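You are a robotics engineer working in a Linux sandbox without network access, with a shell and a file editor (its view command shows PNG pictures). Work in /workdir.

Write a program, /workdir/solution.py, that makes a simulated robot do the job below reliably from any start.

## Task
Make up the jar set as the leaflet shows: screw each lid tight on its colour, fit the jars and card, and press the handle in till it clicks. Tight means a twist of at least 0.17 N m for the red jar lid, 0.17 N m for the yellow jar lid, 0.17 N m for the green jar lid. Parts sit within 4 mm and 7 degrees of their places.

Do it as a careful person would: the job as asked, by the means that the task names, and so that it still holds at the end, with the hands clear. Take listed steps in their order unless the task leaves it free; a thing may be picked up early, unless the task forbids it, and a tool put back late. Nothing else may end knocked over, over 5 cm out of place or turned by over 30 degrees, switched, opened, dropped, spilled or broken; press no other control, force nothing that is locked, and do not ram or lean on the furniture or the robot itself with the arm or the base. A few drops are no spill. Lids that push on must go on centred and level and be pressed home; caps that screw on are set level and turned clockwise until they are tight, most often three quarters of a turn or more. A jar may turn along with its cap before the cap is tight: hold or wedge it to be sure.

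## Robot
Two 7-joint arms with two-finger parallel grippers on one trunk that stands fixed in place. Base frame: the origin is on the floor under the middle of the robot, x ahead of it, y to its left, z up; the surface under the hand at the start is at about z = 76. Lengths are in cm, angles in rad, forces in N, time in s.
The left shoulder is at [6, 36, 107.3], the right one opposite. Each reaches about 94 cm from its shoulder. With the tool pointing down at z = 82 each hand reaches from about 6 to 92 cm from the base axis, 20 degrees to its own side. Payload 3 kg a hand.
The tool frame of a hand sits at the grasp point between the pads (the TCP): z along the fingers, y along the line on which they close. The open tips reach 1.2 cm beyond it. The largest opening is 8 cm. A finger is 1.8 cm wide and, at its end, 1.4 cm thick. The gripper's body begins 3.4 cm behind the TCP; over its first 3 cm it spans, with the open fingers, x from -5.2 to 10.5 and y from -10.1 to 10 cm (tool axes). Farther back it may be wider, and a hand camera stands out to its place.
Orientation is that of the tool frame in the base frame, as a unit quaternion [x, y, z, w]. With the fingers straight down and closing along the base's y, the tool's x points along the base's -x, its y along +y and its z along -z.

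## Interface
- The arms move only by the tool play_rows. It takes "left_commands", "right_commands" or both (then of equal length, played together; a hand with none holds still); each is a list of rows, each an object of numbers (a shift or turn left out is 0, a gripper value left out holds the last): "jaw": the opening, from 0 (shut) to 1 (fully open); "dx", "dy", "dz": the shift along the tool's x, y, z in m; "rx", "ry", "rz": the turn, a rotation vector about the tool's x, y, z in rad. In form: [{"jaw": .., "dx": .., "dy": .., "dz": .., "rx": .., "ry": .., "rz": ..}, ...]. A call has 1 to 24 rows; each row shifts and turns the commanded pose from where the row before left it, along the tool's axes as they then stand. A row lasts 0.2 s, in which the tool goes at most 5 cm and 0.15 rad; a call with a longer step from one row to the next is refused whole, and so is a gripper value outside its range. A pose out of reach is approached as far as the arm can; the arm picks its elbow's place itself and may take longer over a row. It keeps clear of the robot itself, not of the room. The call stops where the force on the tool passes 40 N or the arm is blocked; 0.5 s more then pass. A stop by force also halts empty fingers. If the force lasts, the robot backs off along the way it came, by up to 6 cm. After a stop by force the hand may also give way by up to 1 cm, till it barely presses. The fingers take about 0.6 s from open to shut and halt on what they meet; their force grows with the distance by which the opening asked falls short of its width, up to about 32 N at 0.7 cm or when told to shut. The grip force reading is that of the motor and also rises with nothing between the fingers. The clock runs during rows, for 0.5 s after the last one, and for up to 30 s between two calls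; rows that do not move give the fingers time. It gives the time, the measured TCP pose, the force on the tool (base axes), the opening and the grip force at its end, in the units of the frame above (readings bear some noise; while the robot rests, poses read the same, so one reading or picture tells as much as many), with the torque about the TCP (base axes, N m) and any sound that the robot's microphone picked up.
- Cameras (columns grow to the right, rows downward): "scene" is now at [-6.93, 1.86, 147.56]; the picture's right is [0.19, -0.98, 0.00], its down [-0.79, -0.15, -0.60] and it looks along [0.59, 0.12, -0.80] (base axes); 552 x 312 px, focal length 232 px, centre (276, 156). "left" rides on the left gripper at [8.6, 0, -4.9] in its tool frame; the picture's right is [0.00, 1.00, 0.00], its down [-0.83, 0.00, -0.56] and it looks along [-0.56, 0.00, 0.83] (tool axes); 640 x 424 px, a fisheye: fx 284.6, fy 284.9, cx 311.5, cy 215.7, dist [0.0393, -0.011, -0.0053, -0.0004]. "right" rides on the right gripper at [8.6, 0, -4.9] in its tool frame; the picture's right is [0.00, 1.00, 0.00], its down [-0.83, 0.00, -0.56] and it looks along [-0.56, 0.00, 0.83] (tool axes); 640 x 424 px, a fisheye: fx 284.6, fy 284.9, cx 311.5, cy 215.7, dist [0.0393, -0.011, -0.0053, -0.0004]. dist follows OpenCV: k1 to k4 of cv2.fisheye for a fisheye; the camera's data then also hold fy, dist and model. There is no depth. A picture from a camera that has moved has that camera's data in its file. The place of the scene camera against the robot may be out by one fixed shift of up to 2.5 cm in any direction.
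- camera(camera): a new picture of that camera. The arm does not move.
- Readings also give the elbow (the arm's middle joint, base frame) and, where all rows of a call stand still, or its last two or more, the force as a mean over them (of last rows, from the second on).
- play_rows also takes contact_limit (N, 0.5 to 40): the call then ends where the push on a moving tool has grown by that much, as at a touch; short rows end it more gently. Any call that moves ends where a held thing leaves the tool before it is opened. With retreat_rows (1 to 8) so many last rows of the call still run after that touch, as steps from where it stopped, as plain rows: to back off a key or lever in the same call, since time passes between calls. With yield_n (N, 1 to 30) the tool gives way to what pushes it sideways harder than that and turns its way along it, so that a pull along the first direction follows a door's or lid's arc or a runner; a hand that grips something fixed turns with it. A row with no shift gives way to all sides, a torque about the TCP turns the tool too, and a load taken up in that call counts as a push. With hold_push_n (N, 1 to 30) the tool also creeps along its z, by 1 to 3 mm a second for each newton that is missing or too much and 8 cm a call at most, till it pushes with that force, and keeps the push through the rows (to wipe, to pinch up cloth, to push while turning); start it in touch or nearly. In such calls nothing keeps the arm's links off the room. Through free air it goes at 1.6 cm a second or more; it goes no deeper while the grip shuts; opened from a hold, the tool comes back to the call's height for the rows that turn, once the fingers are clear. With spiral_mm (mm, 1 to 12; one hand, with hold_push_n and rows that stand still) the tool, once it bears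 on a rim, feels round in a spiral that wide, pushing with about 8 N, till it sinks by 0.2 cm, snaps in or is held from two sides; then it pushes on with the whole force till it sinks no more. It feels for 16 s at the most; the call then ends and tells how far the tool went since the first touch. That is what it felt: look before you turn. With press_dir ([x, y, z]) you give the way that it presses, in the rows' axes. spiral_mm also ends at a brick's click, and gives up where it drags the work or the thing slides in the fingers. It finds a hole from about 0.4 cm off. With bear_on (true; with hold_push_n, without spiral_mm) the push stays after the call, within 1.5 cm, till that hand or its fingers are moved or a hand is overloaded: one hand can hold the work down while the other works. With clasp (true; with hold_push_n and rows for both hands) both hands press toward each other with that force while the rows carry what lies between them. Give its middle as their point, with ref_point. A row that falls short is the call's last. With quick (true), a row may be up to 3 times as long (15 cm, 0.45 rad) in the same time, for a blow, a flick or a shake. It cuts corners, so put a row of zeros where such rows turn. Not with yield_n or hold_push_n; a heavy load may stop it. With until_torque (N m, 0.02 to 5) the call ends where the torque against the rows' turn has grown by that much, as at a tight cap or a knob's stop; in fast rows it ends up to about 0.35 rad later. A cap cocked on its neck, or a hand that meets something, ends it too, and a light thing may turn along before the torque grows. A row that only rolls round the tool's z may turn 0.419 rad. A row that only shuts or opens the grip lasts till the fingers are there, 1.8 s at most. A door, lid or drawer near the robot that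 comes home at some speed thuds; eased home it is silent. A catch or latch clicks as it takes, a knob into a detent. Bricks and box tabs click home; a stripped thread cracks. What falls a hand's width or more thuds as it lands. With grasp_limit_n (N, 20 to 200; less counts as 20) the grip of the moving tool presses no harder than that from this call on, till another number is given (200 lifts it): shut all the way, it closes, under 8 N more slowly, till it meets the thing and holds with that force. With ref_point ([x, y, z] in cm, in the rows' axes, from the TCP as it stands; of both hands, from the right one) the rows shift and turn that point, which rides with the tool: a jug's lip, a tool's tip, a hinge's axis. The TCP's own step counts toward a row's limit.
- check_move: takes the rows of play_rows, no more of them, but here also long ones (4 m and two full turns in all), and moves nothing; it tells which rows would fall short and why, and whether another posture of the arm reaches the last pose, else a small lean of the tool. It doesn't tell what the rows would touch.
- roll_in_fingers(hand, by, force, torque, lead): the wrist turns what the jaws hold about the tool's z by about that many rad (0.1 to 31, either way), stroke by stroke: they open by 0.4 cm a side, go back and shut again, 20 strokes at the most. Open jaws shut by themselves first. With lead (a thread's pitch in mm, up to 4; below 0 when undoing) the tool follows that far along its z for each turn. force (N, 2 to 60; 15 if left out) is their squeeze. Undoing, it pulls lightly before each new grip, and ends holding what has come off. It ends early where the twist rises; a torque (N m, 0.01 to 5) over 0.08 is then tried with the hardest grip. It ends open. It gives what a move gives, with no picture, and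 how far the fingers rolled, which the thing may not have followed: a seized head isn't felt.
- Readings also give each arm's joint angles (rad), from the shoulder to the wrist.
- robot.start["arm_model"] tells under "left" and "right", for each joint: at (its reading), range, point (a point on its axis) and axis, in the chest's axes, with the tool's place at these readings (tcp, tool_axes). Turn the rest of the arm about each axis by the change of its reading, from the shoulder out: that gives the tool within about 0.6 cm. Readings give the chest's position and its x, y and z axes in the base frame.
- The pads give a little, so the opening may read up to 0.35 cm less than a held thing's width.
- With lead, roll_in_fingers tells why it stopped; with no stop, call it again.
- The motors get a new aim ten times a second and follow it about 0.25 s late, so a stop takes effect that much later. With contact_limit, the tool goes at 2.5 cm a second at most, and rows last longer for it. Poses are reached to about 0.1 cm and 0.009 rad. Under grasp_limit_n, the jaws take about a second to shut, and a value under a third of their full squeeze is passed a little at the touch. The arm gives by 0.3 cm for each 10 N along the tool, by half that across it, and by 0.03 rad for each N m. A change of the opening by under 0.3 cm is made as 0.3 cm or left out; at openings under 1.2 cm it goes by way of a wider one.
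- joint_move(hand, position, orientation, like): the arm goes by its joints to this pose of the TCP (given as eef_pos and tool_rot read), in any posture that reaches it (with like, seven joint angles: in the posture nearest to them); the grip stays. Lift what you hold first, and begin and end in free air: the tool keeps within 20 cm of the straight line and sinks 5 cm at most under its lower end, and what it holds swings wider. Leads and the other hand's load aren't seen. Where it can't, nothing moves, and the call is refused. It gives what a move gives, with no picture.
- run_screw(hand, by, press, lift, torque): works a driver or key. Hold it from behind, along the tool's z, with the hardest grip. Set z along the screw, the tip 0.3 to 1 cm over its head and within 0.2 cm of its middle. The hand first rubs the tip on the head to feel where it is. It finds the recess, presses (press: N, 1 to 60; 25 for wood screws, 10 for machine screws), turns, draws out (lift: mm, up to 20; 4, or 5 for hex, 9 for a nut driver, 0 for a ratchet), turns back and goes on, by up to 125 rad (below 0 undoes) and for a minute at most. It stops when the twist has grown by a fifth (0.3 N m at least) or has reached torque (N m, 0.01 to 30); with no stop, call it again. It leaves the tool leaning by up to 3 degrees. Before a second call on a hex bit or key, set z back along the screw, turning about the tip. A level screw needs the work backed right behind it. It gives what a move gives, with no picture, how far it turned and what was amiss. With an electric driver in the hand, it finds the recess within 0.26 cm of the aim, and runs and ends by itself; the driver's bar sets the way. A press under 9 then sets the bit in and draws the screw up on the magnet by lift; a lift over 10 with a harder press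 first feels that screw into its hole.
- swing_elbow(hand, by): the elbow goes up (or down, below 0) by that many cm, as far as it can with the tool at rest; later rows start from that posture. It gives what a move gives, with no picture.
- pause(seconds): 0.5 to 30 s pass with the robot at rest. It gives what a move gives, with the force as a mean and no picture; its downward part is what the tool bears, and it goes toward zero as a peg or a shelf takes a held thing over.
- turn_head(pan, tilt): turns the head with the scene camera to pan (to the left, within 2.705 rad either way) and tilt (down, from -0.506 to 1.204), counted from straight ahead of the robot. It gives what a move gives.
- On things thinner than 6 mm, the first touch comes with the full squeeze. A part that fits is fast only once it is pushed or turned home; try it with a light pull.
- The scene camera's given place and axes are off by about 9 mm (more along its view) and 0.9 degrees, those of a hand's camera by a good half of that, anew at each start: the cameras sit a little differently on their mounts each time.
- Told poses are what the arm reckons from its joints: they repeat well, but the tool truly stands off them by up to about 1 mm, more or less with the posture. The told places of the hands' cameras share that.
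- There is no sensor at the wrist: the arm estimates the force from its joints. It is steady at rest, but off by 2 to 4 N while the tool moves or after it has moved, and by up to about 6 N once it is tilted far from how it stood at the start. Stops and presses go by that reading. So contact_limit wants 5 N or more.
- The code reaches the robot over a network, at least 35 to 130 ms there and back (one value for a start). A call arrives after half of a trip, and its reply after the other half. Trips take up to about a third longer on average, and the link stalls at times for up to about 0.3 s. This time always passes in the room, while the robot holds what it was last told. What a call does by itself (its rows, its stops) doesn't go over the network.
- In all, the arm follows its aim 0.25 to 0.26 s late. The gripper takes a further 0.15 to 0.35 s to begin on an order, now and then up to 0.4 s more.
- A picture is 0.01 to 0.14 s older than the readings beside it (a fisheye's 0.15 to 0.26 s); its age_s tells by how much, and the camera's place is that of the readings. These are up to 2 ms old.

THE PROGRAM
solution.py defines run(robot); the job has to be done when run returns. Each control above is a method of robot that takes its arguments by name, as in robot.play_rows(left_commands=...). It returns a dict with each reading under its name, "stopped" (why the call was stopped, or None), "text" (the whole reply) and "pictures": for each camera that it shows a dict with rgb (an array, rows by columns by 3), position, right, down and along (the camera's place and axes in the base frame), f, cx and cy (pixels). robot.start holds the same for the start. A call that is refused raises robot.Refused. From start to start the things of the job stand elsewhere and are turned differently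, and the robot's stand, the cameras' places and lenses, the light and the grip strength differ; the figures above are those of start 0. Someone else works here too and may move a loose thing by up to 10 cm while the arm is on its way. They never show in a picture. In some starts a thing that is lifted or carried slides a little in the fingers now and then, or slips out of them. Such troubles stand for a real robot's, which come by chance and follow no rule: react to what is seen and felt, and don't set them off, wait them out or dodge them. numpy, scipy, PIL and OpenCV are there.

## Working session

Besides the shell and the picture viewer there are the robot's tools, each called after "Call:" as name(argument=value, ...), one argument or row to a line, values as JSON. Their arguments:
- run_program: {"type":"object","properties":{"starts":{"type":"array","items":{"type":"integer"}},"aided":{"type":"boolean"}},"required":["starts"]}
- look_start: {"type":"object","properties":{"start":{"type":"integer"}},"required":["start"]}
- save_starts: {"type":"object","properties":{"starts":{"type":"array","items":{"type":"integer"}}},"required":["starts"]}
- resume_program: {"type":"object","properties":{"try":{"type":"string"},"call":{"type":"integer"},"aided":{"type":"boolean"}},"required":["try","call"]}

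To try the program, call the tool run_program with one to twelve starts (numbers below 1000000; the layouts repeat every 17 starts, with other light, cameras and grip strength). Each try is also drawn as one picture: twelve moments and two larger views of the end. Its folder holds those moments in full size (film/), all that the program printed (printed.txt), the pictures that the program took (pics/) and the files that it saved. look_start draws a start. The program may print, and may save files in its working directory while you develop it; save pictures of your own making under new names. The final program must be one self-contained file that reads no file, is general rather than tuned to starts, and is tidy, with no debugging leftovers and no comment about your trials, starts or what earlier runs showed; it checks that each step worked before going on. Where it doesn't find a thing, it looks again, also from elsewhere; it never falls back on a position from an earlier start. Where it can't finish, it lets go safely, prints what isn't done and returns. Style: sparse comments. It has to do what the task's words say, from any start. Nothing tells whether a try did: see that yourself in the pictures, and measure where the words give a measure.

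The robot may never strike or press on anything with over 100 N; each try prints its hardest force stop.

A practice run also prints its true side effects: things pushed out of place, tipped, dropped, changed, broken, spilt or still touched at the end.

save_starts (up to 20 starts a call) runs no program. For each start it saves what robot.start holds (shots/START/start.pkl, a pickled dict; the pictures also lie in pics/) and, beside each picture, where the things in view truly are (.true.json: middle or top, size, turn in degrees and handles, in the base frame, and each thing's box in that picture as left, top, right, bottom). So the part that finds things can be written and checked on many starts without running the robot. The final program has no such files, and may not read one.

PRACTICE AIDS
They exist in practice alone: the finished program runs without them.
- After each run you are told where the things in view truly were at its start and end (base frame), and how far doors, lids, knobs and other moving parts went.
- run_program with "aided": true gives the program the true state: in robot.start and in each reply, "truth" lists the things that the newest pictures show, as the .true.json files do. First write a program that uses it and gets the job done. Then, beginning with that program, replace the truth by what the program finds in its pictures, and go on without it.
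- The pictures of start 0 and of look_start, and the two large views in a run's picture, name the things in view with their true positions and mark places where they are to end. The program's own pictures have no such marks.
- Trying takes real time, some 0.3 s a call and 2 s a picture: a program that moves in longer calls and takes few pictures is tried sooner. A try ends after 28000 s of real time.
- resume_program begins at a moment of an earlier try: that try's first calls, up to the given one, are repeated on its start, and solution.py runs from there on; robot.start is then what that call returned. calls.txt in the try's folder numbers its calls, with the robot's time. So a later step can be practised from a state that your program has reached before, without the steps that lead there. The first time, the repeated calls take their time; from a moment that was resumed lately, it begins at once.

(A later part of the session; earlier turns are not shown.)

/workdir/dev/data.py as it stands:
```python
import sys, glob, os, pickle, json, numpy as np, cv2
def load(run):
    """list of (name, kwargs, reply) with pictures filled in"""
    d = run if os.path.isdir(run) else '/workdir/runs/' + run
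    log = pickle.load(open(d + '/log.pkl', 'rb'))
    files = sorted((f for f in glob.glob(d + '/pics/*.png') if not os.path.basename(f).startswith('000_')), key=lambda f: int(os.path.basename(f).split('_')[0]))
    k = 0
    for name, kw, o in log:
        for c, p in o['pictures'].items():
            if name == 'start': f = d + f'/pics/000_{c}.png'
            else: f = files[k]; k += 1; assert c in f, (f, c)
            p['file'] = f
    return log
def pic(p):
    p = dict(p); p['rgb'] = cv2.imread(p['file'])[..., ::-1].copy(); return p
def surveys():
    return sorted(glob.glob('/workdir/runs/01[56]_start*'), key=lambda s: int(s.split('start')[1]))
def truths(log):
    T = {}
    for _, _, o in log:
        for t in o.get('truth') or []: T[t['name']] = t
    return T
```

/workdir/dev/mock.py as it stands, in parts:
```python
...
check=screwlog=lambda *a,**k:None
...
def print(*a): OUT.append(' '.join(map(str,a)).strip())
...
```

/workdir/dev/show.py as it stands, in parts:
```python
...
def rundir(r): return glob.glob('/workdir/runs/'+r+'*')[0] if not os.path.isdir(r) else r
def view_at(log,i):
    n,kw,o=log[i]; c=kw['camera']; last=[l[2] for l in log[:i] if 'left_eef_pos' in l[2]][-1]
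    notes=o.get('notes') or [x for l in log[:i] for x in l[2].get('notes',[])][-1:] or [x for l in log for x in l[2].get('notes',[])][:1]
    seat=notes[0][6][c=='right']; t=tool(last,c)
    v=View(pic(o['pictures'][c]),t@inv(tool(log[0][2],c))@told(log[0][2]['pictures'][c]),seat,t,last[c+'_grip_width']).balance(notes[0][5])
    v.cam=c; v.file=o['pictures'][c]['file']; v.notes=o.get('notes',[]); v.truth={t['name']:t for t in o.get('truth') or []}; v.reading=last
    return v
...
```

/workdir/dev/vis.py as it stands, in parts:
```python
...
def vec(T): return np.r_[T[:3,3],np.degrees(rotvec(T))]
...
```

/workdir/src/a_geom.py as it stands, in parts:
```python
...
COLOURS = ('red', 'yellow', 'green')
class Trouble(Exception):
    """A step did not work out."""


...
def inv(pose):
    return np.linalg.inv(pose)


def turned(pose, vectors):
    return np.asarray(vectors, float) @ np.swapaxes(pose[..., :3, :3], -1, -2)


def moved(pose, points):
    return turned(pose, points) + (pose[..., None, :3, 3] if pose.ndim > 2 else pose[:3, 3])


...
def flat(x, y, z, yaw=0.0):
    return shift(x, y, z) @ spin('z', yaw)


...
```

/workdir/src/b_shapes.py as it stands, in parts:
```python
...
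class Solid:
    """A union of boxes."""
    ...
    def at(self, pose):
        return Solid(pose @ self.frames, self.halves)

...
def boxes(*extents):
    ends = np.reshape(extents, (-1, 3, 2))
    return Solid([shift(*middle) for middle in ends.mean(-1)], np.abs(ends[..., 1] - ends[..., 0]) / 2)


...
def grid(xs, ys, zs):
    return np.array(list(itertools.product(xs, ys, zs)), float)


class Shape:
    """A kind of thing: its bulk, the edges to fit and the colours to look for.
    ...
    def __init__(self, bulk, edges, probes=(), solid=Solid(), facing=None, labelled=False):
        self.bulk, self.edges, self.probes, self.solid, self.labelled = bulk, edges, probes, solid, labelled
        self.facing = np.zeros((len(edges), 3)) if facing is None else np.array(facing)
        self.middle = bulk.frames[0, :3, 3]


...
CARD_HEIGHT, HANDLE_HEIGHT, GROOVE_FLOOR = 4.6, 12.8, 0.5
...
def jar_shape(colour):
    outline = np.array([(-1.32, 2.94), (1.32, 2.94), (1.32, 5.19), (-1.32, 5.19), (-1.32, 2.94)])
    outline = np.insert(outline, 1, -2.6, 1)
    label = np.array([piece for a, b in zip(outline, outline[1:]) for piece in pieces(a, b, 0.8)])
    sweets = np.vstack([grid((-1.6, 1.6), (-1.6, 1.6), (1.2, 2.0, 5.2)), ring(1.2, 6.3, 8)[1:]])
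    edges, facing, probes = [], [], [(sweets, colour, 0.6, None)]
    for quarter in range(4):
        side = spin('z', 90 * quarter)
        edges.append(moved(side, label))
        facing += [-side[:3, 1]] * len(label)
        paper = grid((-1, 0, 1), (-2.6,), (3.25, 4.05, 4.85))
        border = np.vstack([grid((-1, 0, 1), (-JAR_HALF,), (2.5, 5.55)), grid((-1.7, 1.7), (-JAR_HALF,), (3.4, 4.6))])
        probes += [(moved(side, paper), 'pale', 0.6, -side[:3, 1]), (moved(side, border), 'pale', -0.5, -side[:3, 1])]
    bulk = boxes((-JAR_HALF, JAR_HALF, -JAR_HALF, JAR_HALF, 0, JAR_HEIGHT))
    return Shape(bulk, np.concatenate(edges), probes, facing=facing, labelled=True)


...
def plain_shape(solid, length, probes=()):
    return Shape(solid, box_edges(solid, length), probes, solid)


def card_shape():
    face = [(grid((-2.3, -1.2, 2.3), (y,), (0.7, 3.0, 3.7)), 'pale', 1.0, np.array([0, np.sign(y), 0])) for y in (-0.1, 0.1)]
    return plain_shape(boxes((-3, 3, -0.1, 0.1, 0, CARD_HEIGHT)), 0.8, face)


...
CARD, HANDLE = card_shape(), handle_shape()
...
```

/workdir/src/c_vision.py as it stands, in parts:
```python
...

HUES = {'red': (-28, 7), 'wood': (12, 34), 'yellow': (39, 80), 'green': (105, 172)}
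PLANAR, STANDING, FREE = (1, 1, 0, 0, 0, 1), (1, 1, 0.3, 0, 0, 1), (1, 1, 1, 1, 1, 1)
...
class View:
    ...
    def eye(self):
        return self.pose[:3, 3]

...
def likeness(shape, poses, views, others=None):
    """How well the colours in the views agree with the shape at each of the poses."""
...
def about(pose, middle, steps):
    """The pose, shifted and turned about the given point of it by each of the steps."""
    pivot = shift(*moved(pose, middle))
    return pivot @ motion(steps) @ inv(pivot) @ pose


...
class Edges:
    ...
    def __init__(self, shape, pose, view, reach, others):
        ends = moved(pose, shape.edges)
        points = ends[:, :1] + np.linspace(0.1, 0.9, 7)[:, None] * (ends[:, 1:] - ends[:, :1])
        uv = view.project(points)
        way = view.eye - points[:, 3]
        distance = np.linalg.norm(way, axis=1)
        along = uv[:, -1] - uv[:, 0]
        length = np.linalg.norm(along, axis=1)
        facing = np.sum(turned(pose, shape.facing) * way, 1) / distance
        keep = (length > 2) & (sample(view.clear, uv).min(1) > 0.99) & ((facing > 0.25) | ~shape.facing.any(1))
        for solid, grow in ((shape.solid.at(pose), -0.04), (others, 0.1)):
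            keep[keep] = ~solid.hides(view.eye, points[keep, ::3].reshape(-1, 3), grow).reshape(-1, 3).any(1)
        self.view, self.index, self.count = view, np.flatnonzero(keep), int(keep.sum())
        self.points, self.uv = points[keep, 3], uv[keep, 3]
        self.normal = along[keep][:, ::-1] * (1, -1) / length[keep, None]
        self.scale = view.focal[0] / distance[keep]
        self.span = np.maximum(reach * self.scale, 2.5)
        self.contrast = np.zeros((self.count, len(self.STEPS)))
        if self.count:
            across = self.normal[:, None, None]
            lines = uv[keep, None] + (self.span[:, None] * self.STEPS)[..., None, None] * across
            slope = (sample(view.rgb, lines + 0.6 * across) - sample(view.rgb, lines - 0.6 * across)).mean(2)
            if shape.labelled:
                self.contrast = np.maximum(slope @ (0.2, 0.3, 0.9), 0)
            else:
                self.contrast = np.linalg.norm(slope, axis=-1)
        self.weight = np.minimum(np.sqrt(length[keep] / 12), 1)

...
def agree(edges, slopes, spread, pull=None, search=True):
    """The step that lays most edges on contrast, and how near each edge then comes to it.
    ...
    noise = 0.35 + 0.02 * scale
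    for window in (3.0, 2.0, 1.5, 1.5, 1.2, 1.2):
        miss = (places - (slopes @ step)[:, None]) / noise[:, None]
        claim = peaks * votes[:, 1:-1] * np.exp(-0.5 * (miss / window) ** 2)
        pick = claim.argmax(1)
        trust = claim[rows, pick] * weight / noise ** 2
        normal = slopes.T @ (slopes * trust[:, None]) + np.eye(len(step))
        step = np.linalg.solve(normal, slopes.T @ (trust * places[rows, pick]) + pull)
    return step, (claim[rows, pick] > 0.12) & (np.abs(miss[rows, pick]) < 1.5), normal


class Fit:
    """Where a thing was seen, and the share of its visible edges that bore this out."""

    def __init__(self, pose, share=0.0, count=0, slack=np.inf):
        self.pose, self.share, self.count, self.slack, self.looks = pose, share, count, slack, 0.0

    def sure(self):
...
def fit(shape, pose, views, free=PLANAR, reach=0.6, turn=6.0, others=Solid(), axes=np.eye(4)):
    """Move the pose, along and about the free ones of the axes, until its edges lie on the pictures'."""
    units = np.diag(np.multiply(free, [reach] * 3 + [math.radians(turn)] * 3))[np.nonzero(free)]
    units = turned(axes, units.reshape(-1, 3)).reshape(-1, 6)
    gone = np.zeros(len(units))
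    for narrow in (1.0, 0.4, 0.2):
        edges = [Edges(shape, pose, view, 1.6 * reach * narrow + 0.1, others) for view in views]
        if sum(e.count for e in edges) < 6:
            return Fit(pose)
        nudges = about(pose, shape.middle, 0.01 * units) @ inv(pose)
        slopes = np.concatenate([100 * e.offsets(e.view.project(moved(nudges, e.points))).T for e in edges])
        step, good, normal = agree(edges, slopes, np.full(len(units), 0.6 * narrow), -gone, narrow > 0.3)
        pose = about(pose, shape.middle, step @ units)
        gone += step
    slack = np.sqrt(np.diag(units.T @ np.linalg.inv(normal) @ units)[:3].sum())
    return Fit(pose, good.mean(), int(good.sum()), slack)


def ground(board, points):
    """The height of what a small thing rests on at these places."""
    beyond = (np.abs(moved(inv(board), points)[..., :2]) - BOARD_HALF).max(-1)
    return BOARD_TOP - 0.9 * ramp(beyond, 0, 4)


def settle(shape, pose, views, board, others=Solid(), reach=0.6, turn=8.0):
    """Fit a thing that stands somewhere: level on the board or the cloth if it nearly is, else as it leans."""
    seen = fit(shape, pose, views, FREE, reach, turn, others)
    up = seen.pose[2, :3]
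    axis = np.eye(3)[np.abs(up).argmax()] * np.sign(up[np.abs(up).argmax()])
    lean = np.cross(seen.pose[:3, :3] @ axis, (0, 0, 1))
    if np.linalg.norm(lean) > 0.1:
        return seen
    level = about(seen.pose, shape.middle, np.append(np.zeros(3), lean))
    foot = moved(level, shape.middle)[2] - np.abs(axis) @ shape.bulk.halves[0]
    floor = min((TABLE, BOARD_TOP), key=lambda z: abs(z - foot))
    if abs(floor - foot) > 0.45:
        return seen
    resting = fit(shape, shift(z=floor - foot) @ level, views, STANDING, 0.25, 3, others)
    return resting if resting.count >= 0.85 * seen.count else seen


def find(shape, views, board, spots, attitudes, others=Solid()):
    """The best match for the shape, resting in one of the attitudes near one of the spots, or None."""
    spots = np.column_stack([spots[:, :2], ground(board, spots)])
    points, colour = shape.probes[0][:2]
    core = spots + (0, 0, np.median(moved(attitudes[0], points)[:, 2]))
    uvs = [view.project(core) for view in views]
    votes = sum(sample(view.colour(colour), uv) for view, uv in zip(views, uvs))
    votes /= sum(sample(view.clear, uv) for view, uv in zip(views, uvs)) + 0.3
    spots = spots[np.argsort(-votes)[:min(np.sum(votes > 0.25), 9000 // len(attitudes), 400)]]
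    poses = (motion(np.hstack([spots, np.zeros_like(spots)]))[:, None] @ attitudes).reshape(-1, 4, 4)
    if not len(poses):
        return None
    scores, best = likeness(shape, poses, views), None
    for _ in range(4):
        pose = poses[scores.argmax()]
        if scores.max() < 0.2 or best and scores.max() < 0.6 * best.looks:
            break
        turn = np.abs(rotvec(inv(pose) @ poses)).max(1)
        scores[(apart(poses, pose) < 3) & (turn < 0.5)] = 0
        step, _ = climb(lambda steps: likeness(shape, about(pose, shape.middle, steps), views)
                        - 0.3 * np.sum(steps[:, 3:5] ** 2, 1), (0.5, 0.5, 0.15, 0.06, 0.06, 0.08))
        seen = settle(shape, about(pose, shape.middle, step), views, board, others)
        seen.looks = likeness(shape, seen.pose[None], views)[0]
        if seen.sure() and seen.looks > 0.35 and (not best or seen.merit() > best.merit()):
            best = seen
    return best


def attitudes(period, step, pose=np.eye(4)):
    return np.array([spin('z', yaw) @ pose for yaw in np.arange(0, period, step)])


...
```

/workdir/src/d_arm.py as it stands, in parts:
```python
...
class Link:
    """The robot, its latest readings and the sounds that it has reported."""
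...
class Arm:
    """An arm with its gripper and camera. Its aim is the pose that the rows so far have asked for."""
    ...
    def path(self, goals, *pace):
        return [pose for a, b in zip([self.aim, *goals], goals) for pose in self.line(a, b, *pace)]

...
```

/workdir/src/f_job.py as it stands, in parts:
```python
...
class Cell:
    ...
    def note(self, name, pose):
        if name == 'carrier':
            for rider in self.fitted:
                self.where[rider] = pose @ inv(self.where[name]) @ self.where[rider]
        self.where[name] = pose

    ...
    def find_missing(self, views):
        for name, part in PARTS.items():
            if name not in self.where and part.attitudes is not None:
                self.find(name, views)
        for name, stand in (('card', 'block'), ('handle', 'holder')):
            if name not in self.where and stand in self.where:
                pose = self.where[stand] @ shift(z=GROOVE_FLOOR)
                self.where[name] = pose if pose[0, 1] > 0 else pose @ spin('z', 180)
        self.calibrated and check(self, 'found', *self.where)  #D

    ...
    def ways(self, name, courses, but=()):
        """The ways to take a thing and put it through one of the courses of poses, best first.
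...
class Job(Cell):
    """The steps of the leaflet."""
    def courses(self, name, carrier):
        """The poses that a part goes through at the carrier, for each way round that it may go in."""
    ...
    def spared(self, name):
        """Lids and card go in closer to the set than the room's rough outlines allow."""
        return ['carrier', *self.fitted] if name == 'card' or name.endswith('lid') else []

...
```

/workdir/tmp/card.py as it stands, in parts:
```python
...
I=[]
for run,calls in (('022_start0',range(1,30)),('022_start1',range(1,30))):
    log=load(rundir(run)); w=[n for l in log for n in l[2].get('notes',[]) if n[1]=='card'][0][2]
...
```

View /workdir/tmp/a.png

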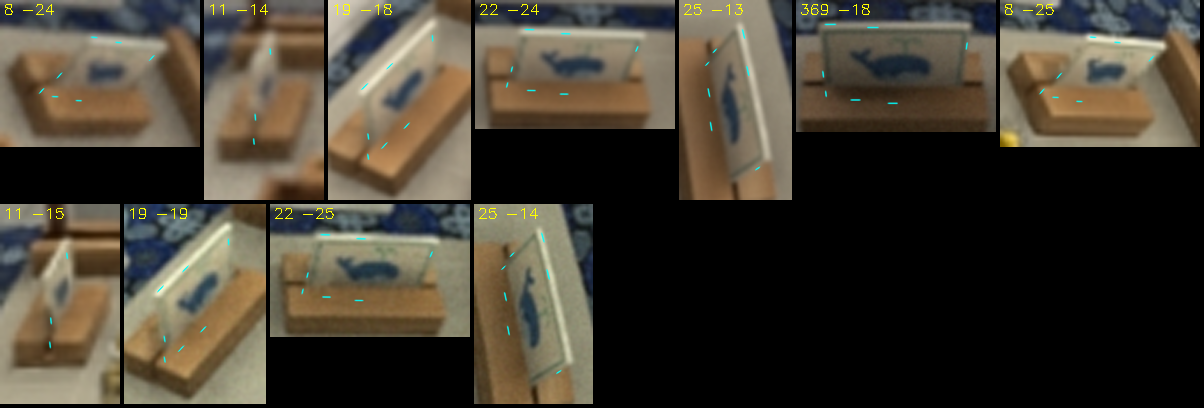

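```bash
cd /workdir && cat dev/mock.py; cat > tmp/p1.py <<'E'
import sys,time; sys.path.insert(0,'dev')
from show import *
exec(open('src/f_job.py').read().replace("check(self","(lambda *a,**k:0)(self"))
log=load(rundir('022_start1'))
n=[x for l in log for x in l[2].get('notes',[])][-1]
class R: start=log[0][2]
j=Job.__new__(Job); j.link=Link(R); j.arms=[Arm(j.link,a) for a in ('left','right')]; j.board=n[5]; j.where=n[4]; j.fitted=[f'{c} {k}' for k in ('jar','lid') for c in COLOURS]
print(vec(j.board),vec(j.where['carrier']),vec(j.where['card']))
now=j.where['carrier'].copy()
for yaw in range(0,360,30):
    row=[]
    for x,y in ((66,20),(62,10),(62,0),(62,-8)):
        c=flat(x,y,76.9,yaw); j.note('carrier',c); t=time.time(); w=j.ways('card',j.courses('card',c),j.spared('card')); row.append('%.1f'%w[0][0] if w else '---')
    print(yaw,row,'%.3f'%(time.time()-t))
E
python tmp/p1.py
```

```text
import sys,glob,time,pickle; sys.path.insert(0,'/workdir/dev')
import data
for f in sorted(glob.glob('/workdir/src/[a-z]_*.py')): exec(compile(open(f).read(),f,'exec'))
np.set_printoptions(precision=1,suppress=True)
check=screwlog=lambda *a,**k:None
OUT=[]; _p=print
def print(*a): OUT.append(' '.join(map(str,a)).strip())
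class Fake:
    class Refused(Exception): pass
    def __init__(s,start):
        s.start=start; s.r=dict(start); s.r['text']=''; s.r['stopped']=None; s.n=0
    def play_rows(s,**k):
        s.n+=1
        for h in('left','right'):
            for r in k.get(h+'_commands',[]):
                v=np.array([r.get(a,0) for a in('dx','dy','dz','rx','ry','rz')])*(100,100,100,1,1,1)
                assert np.linalg.norm(v[:3])<=5 and np.linalg.norm(v[3:])<=.15,v
                T=shift(*s.r[h+'_eef_pos']); T[:3,:3]=Rotation.from_quat(s.r[h+'_tool_rot']).as_matrix(); T=T@motion(v)
                s.r[h+'_eef_pos']=T[:3,3]; s.r[h+'_tool_rot']=Rotation.from_matrix(T[:3,:3]).as_quat()
                if 'jaw' in r: s.r[h+'_grip_width']=max(r['jaw']*8,s.expect(T))
        return dict(s.r)
    def pause(s,**k): s.n+=1; return dict(s.r)
    def check_move(s,**k): return {'text':'','every row is in reach':1}
Arm.look=lambda s,b:None
class M(Job):
    def survey(s):
        T=s.T; b=T['beige work board']; s.board=flat(*b['centre'][:2],76.9,b['yaw']+90)
        def P(n,mid):
            t=T[n]; return shift(*t['centre'])@spin('y',-t['tilt'] if t['tilt']<45 else 0)@spin('z',t['yaw'])@spin('x',90 if t['tilt']>45 else 0)@shift(*-np.array(mid))
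        s.where={'carrier':P('wooden jar carrier',(0,-.91,1.5)),'holder':P('handle holder',(0,0,1.05)),'block':P('slotted block',(0,0,.85)),'card':P('whale card',(0,0,2.3)),'handle':P('carrying handle',(0,0,6.4))}
        for c in COLOURS: s.where[c+' jar']=P(c+' sweet jar',(0,0,3.65)); s.where[c+' lid']=P(c+' jar lid',(0,0,.8))
        s.k=0
    def confirm(s,name,*a,**k):
        if name=='carrier' and sys._getframe(1).f_code.co_name =='follow_carrier':
            s.k+=1
            if s.k%9==0: s.note(name,s.where[name]@spin('z',-4))
        return True
    def check_load(s,*a): pass
    def lower(s,arm,place,*a):
        s.move(arm,place@inv(arm.held)); return 0
if __name__=='__main__':
  for r in data.surveys():
    n=int(r.split('start')[1])
    if len(sys.argv)>1 and str(n) not in sys.argv[1:]: continue
    t0=time.time(); st=pickle.load(open(f'/workdir/shots/{n}/start.pkl','rb')); f=Fake(st); j=M(f); j.T=data.truths(data.load(r))
    def expect(T):
        for nm,p in j.where.items():
            q=moved(inv(p),T[:3,3])
            if 'lid' in nm and np.linalg.norm(q-(0,0,1.6))<.7: return 4.95
        for nm,p in j.where.items():
            for g in PARTS[nm].grips:
                if apart(p@g.pose,T)<.5: return g.width
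        return 0
    f.expect=expect; OUT.clear(); j.work()
    _p(n,'%.0fs %d calls'%(time.time()-t0,f.n),'; '.join(o.replace('way ','').replace('twist ','').replace('grip ','g').replace('left','L').replace('right','R') for o in OUT if not o.startswith('short')))
[70.53 10.96 76.9   0.    0.   -0.02] [ 68.11  25.3   76.94   0.    -0.   102.88] [ 80.01 -10.05  77.49   0.    -0.   -89.87]
0 ['1.6', '1.4', '1.3', '---'] 0.025
30 ['4.9', '2.6', '3.1', '---'] 0.029
60 ['---', '4.3', '3.5', '4.6'] 0.022
90 ['---', '---', '3.9', '3.8'] 0.028
120 ['---', '---', '4.1', '2.7'] 0.023
150 ['---', '9.1', '2.6', '1.8'] 0.025
180 ['---', '5.3', '1.7', '1.5'] 0.025
210 ['7.6', '2.0', '1.3', '1.1'] 0.025
240 ['7.8', '1.2', '0.9', '0.8'] 0.030
270 ['2.0', '0.8', '0.6', '0.5'] 0.032
300 ['1.0', '0.8', '0.7', '2.6'] 0.024
330 ['1.2', '1.0', '1.0', '2.5'] 0.025
```

```bash
cd /workdir && cp -r src src_022 && python - <<'E'
import re
def sub(f,a,b):
    s=open(f).read(); assert s.count(a)==1,(f,a,s.count(a)); open(f,'w').write(s.replace(a,b))
sub('src/a_geom.py','''    """A step did not work out."""
''','''    """A step did not work out; lost names a thing that is not where it was taken to be."""

    def __init__(self, sign, lost=None):
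        super().__init__(sign)
        self.lost = lost
''')
f='src/b_shapes.py'
sub(f,'''        self.bulk, self.edges, self.probes, self.solid, self.labelled = bulk, edges, probes, solid, labelled
        self.facing = np.zeros((len(edges), 3)) if facing is None else np.array(facing)
        self.middle = bulk.frames[0, :3, 3]
''','''        self.bulk, self.edges, self.probes, self.solid = bulk, edges, probes, solid
        self.facing = np.zeros((len(edges), 3)) if facing is None else np.array(facing)
        self.labelled = np.broadcast_to(labelled, len(edges))
        self.middle = bulk.frames[0, :3, 3]

    def bearing(self, riders):
        """This shape together with others, which are (shape, pose) pairs. The most central probes come first."""
        load = sum((shape.bulk.at(pose) for shape, pose in riders), Solid())
        parts = [(self, np.eye(4)), *riders]
        probes = [(moved(pose, points), colour, weight * (0.6 if shape is self else 0.6 / len(riders)), None)
                  for shape, pose in sorted(parts[::-1], key=lambda part: math.hypot(*part[1][:2, 3]) > 1)
                  for points, colour, weight, facing in shape.probes if facing is None]
        return Shape(self.bulk + load, np.concatenate([moved(pose, shape.edges.reshape(-1, 3)) for shape, pose in parts]).reshape(-1, 2, 3),
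                     probes, self.solid + load, np.concatenate([turned(pose, shape.facing) for shape, pose in parts]),
                     np.concatenate([shape.labelled for shape, _ in parts]))
''')
sub(f,'''    face = [(grid((-2.3, -1.2, 2.3), (y,), (0.7, 3.0, 3.7)), 'pale', 1.0, np.array([0, np.sign(y), 0])) for y in (-0.1, 0.1)]
    return plain_shape(boxes((-3, 3, -0.1, 0.1, 0, CARD_HEIGHT)), 0.8, face)
''','''    probes = []
    for side, middle in ((-1, 'blue'), (1, 'pale')):
        facing = np.array([0, side, 0])
        probes += [(grid((-2.3, -1.2, 2.3), (0.1 * side,), (0.7, 3.0, 3.7)), 'pale', 0.7, facing),
                   (grid((-0.6, 0, 0.6), (0.1 * side,), (2.0, 2.3)), middle, 0.3, facing)]
    return plain_shape(boxes((-3, 3, -0.1, 0.1, 0, CARD_HEIGHT)), 0.8, probes)
''')
f='src/c_vision.py'
sub(f,"'green': (105, 172)}","'green': (105, 172), 'blue': (185, 235)}")
sub(f,'''            if shape.labelled:
                self.contrast = np.maximum(slope @ (0.2, 0.3, 0.9), 0)
            else:
                self.contrast = np.linalg.norm(slope, axis=-1)
''','''            paler = np.maximum(slope @ (0.2, 0.3, 0.9), 0)
            self.contrast = np.where(shape.labelled[keep, None], paler, np.linalg.norm(slope, axis=-1))
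''')
sub(f,'''    def __init__(self, pose, share=0.0, count=0, slack=np.inf):
        self.pose, self.share, self.count, self.slack, self.looks = pose, share, count, slack, 0.0
''','''    def __init__(self, pose, count=0, visible=0):
        self.pose, self.count, self.visible = pose, count, visible
        self.share, self.looks = count / max(visible, 1), 0.0
''')
sub(f,'''        step, good, normal = agree(''','''        step, good = agree(''')
sub(f,'''    slack = np.sqrt(np.diag(units.T @ np.linalg.inv(normal) @ units)[:3].sum())
    return Fit(pose, good.mean(), int(good.sum()), slack)
''','''    return Fit(pose, int(good.sum()), len(good))
''')
sub(f,"(np.abs(miss[rows, pick]) < 1.5), normal","(np.abs(miss[rows, pick]) < 1.5)")
sub(f,"def settle(shape, pose, views, board, others=Solid(), reach=0.6, turn=8.0):","def settle(shape, pose, views, others):")
sub(f,"seen = fit(shape, pose, views, FREE, reach, turn, others)","seen = fit(shape, pose, views, FREE, 0.6, 8, others)")
sub(f,'''def find(shape, views, board, spots, attitudes, others=Solid()):''','''def find(shape, views, spots, attitudes, others):''')
sub(f,'''    spots = np.column_stack([spots[:, :2], ground(board, spots)])
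''','')
sub(f,"settle(shape, about(pose, shape.middle, step), views, board, others)","settle(shape, about(pose, shape.middle, step), views, others)")
E
cat > tmp/card2.py <<'E'
import sys; sys.path.insert(0,'dev')
from show import *
for run in ('022_start0','022_start1','022_start5','022_start14','021_start7','020_start12'):
    log=load(rundir(run)); w=[n for l in log for n in l[2].get('notes',[]) if n[1]=='card'][0][2]
    V=[view_at(log,i) for i in range(1,30) if log[i][0]=='camera']
    print(run,likeness(CARD,w@attitudes(360,180),V))
    for x in (-1.2,-.6,0,.6,1.2):
        print('   ',x,np.array([likeness(Shape(CARD.bulk,CARD.edges,[(grid((x,),(-.1,),(z,)),'blue',1,np.array([0,-1,0]))]),w[None],V)[0] for z in (1.4,1.7,2,2.3,2.6,2.9)])) if run=='022_start0' else 0
E
python tmp/card2.py
```

```text
022_start0 [0.78 0.55]
    -1.2 [0.   0.   0.   0.13 0.55 0.4 ]
    -0.6 [0.   0.45 0.89 0.96 0.86 0.1 ]
    0 [0.15 0.76 0.96 0.97 0.9  0.37]
    0.6 [0.07 0.61 0.95 0.97 0.9  0.44]
    1.2 [0.   0.26 0.81 0.84 0.5  0.  ]
022_start1 [0.79 0.56]
022_start5 [0.78 0.55]
022_start14 [0.74 0.51]
021_start7 [0.75 0.52]
020_start12 [0.73 0.49]
```

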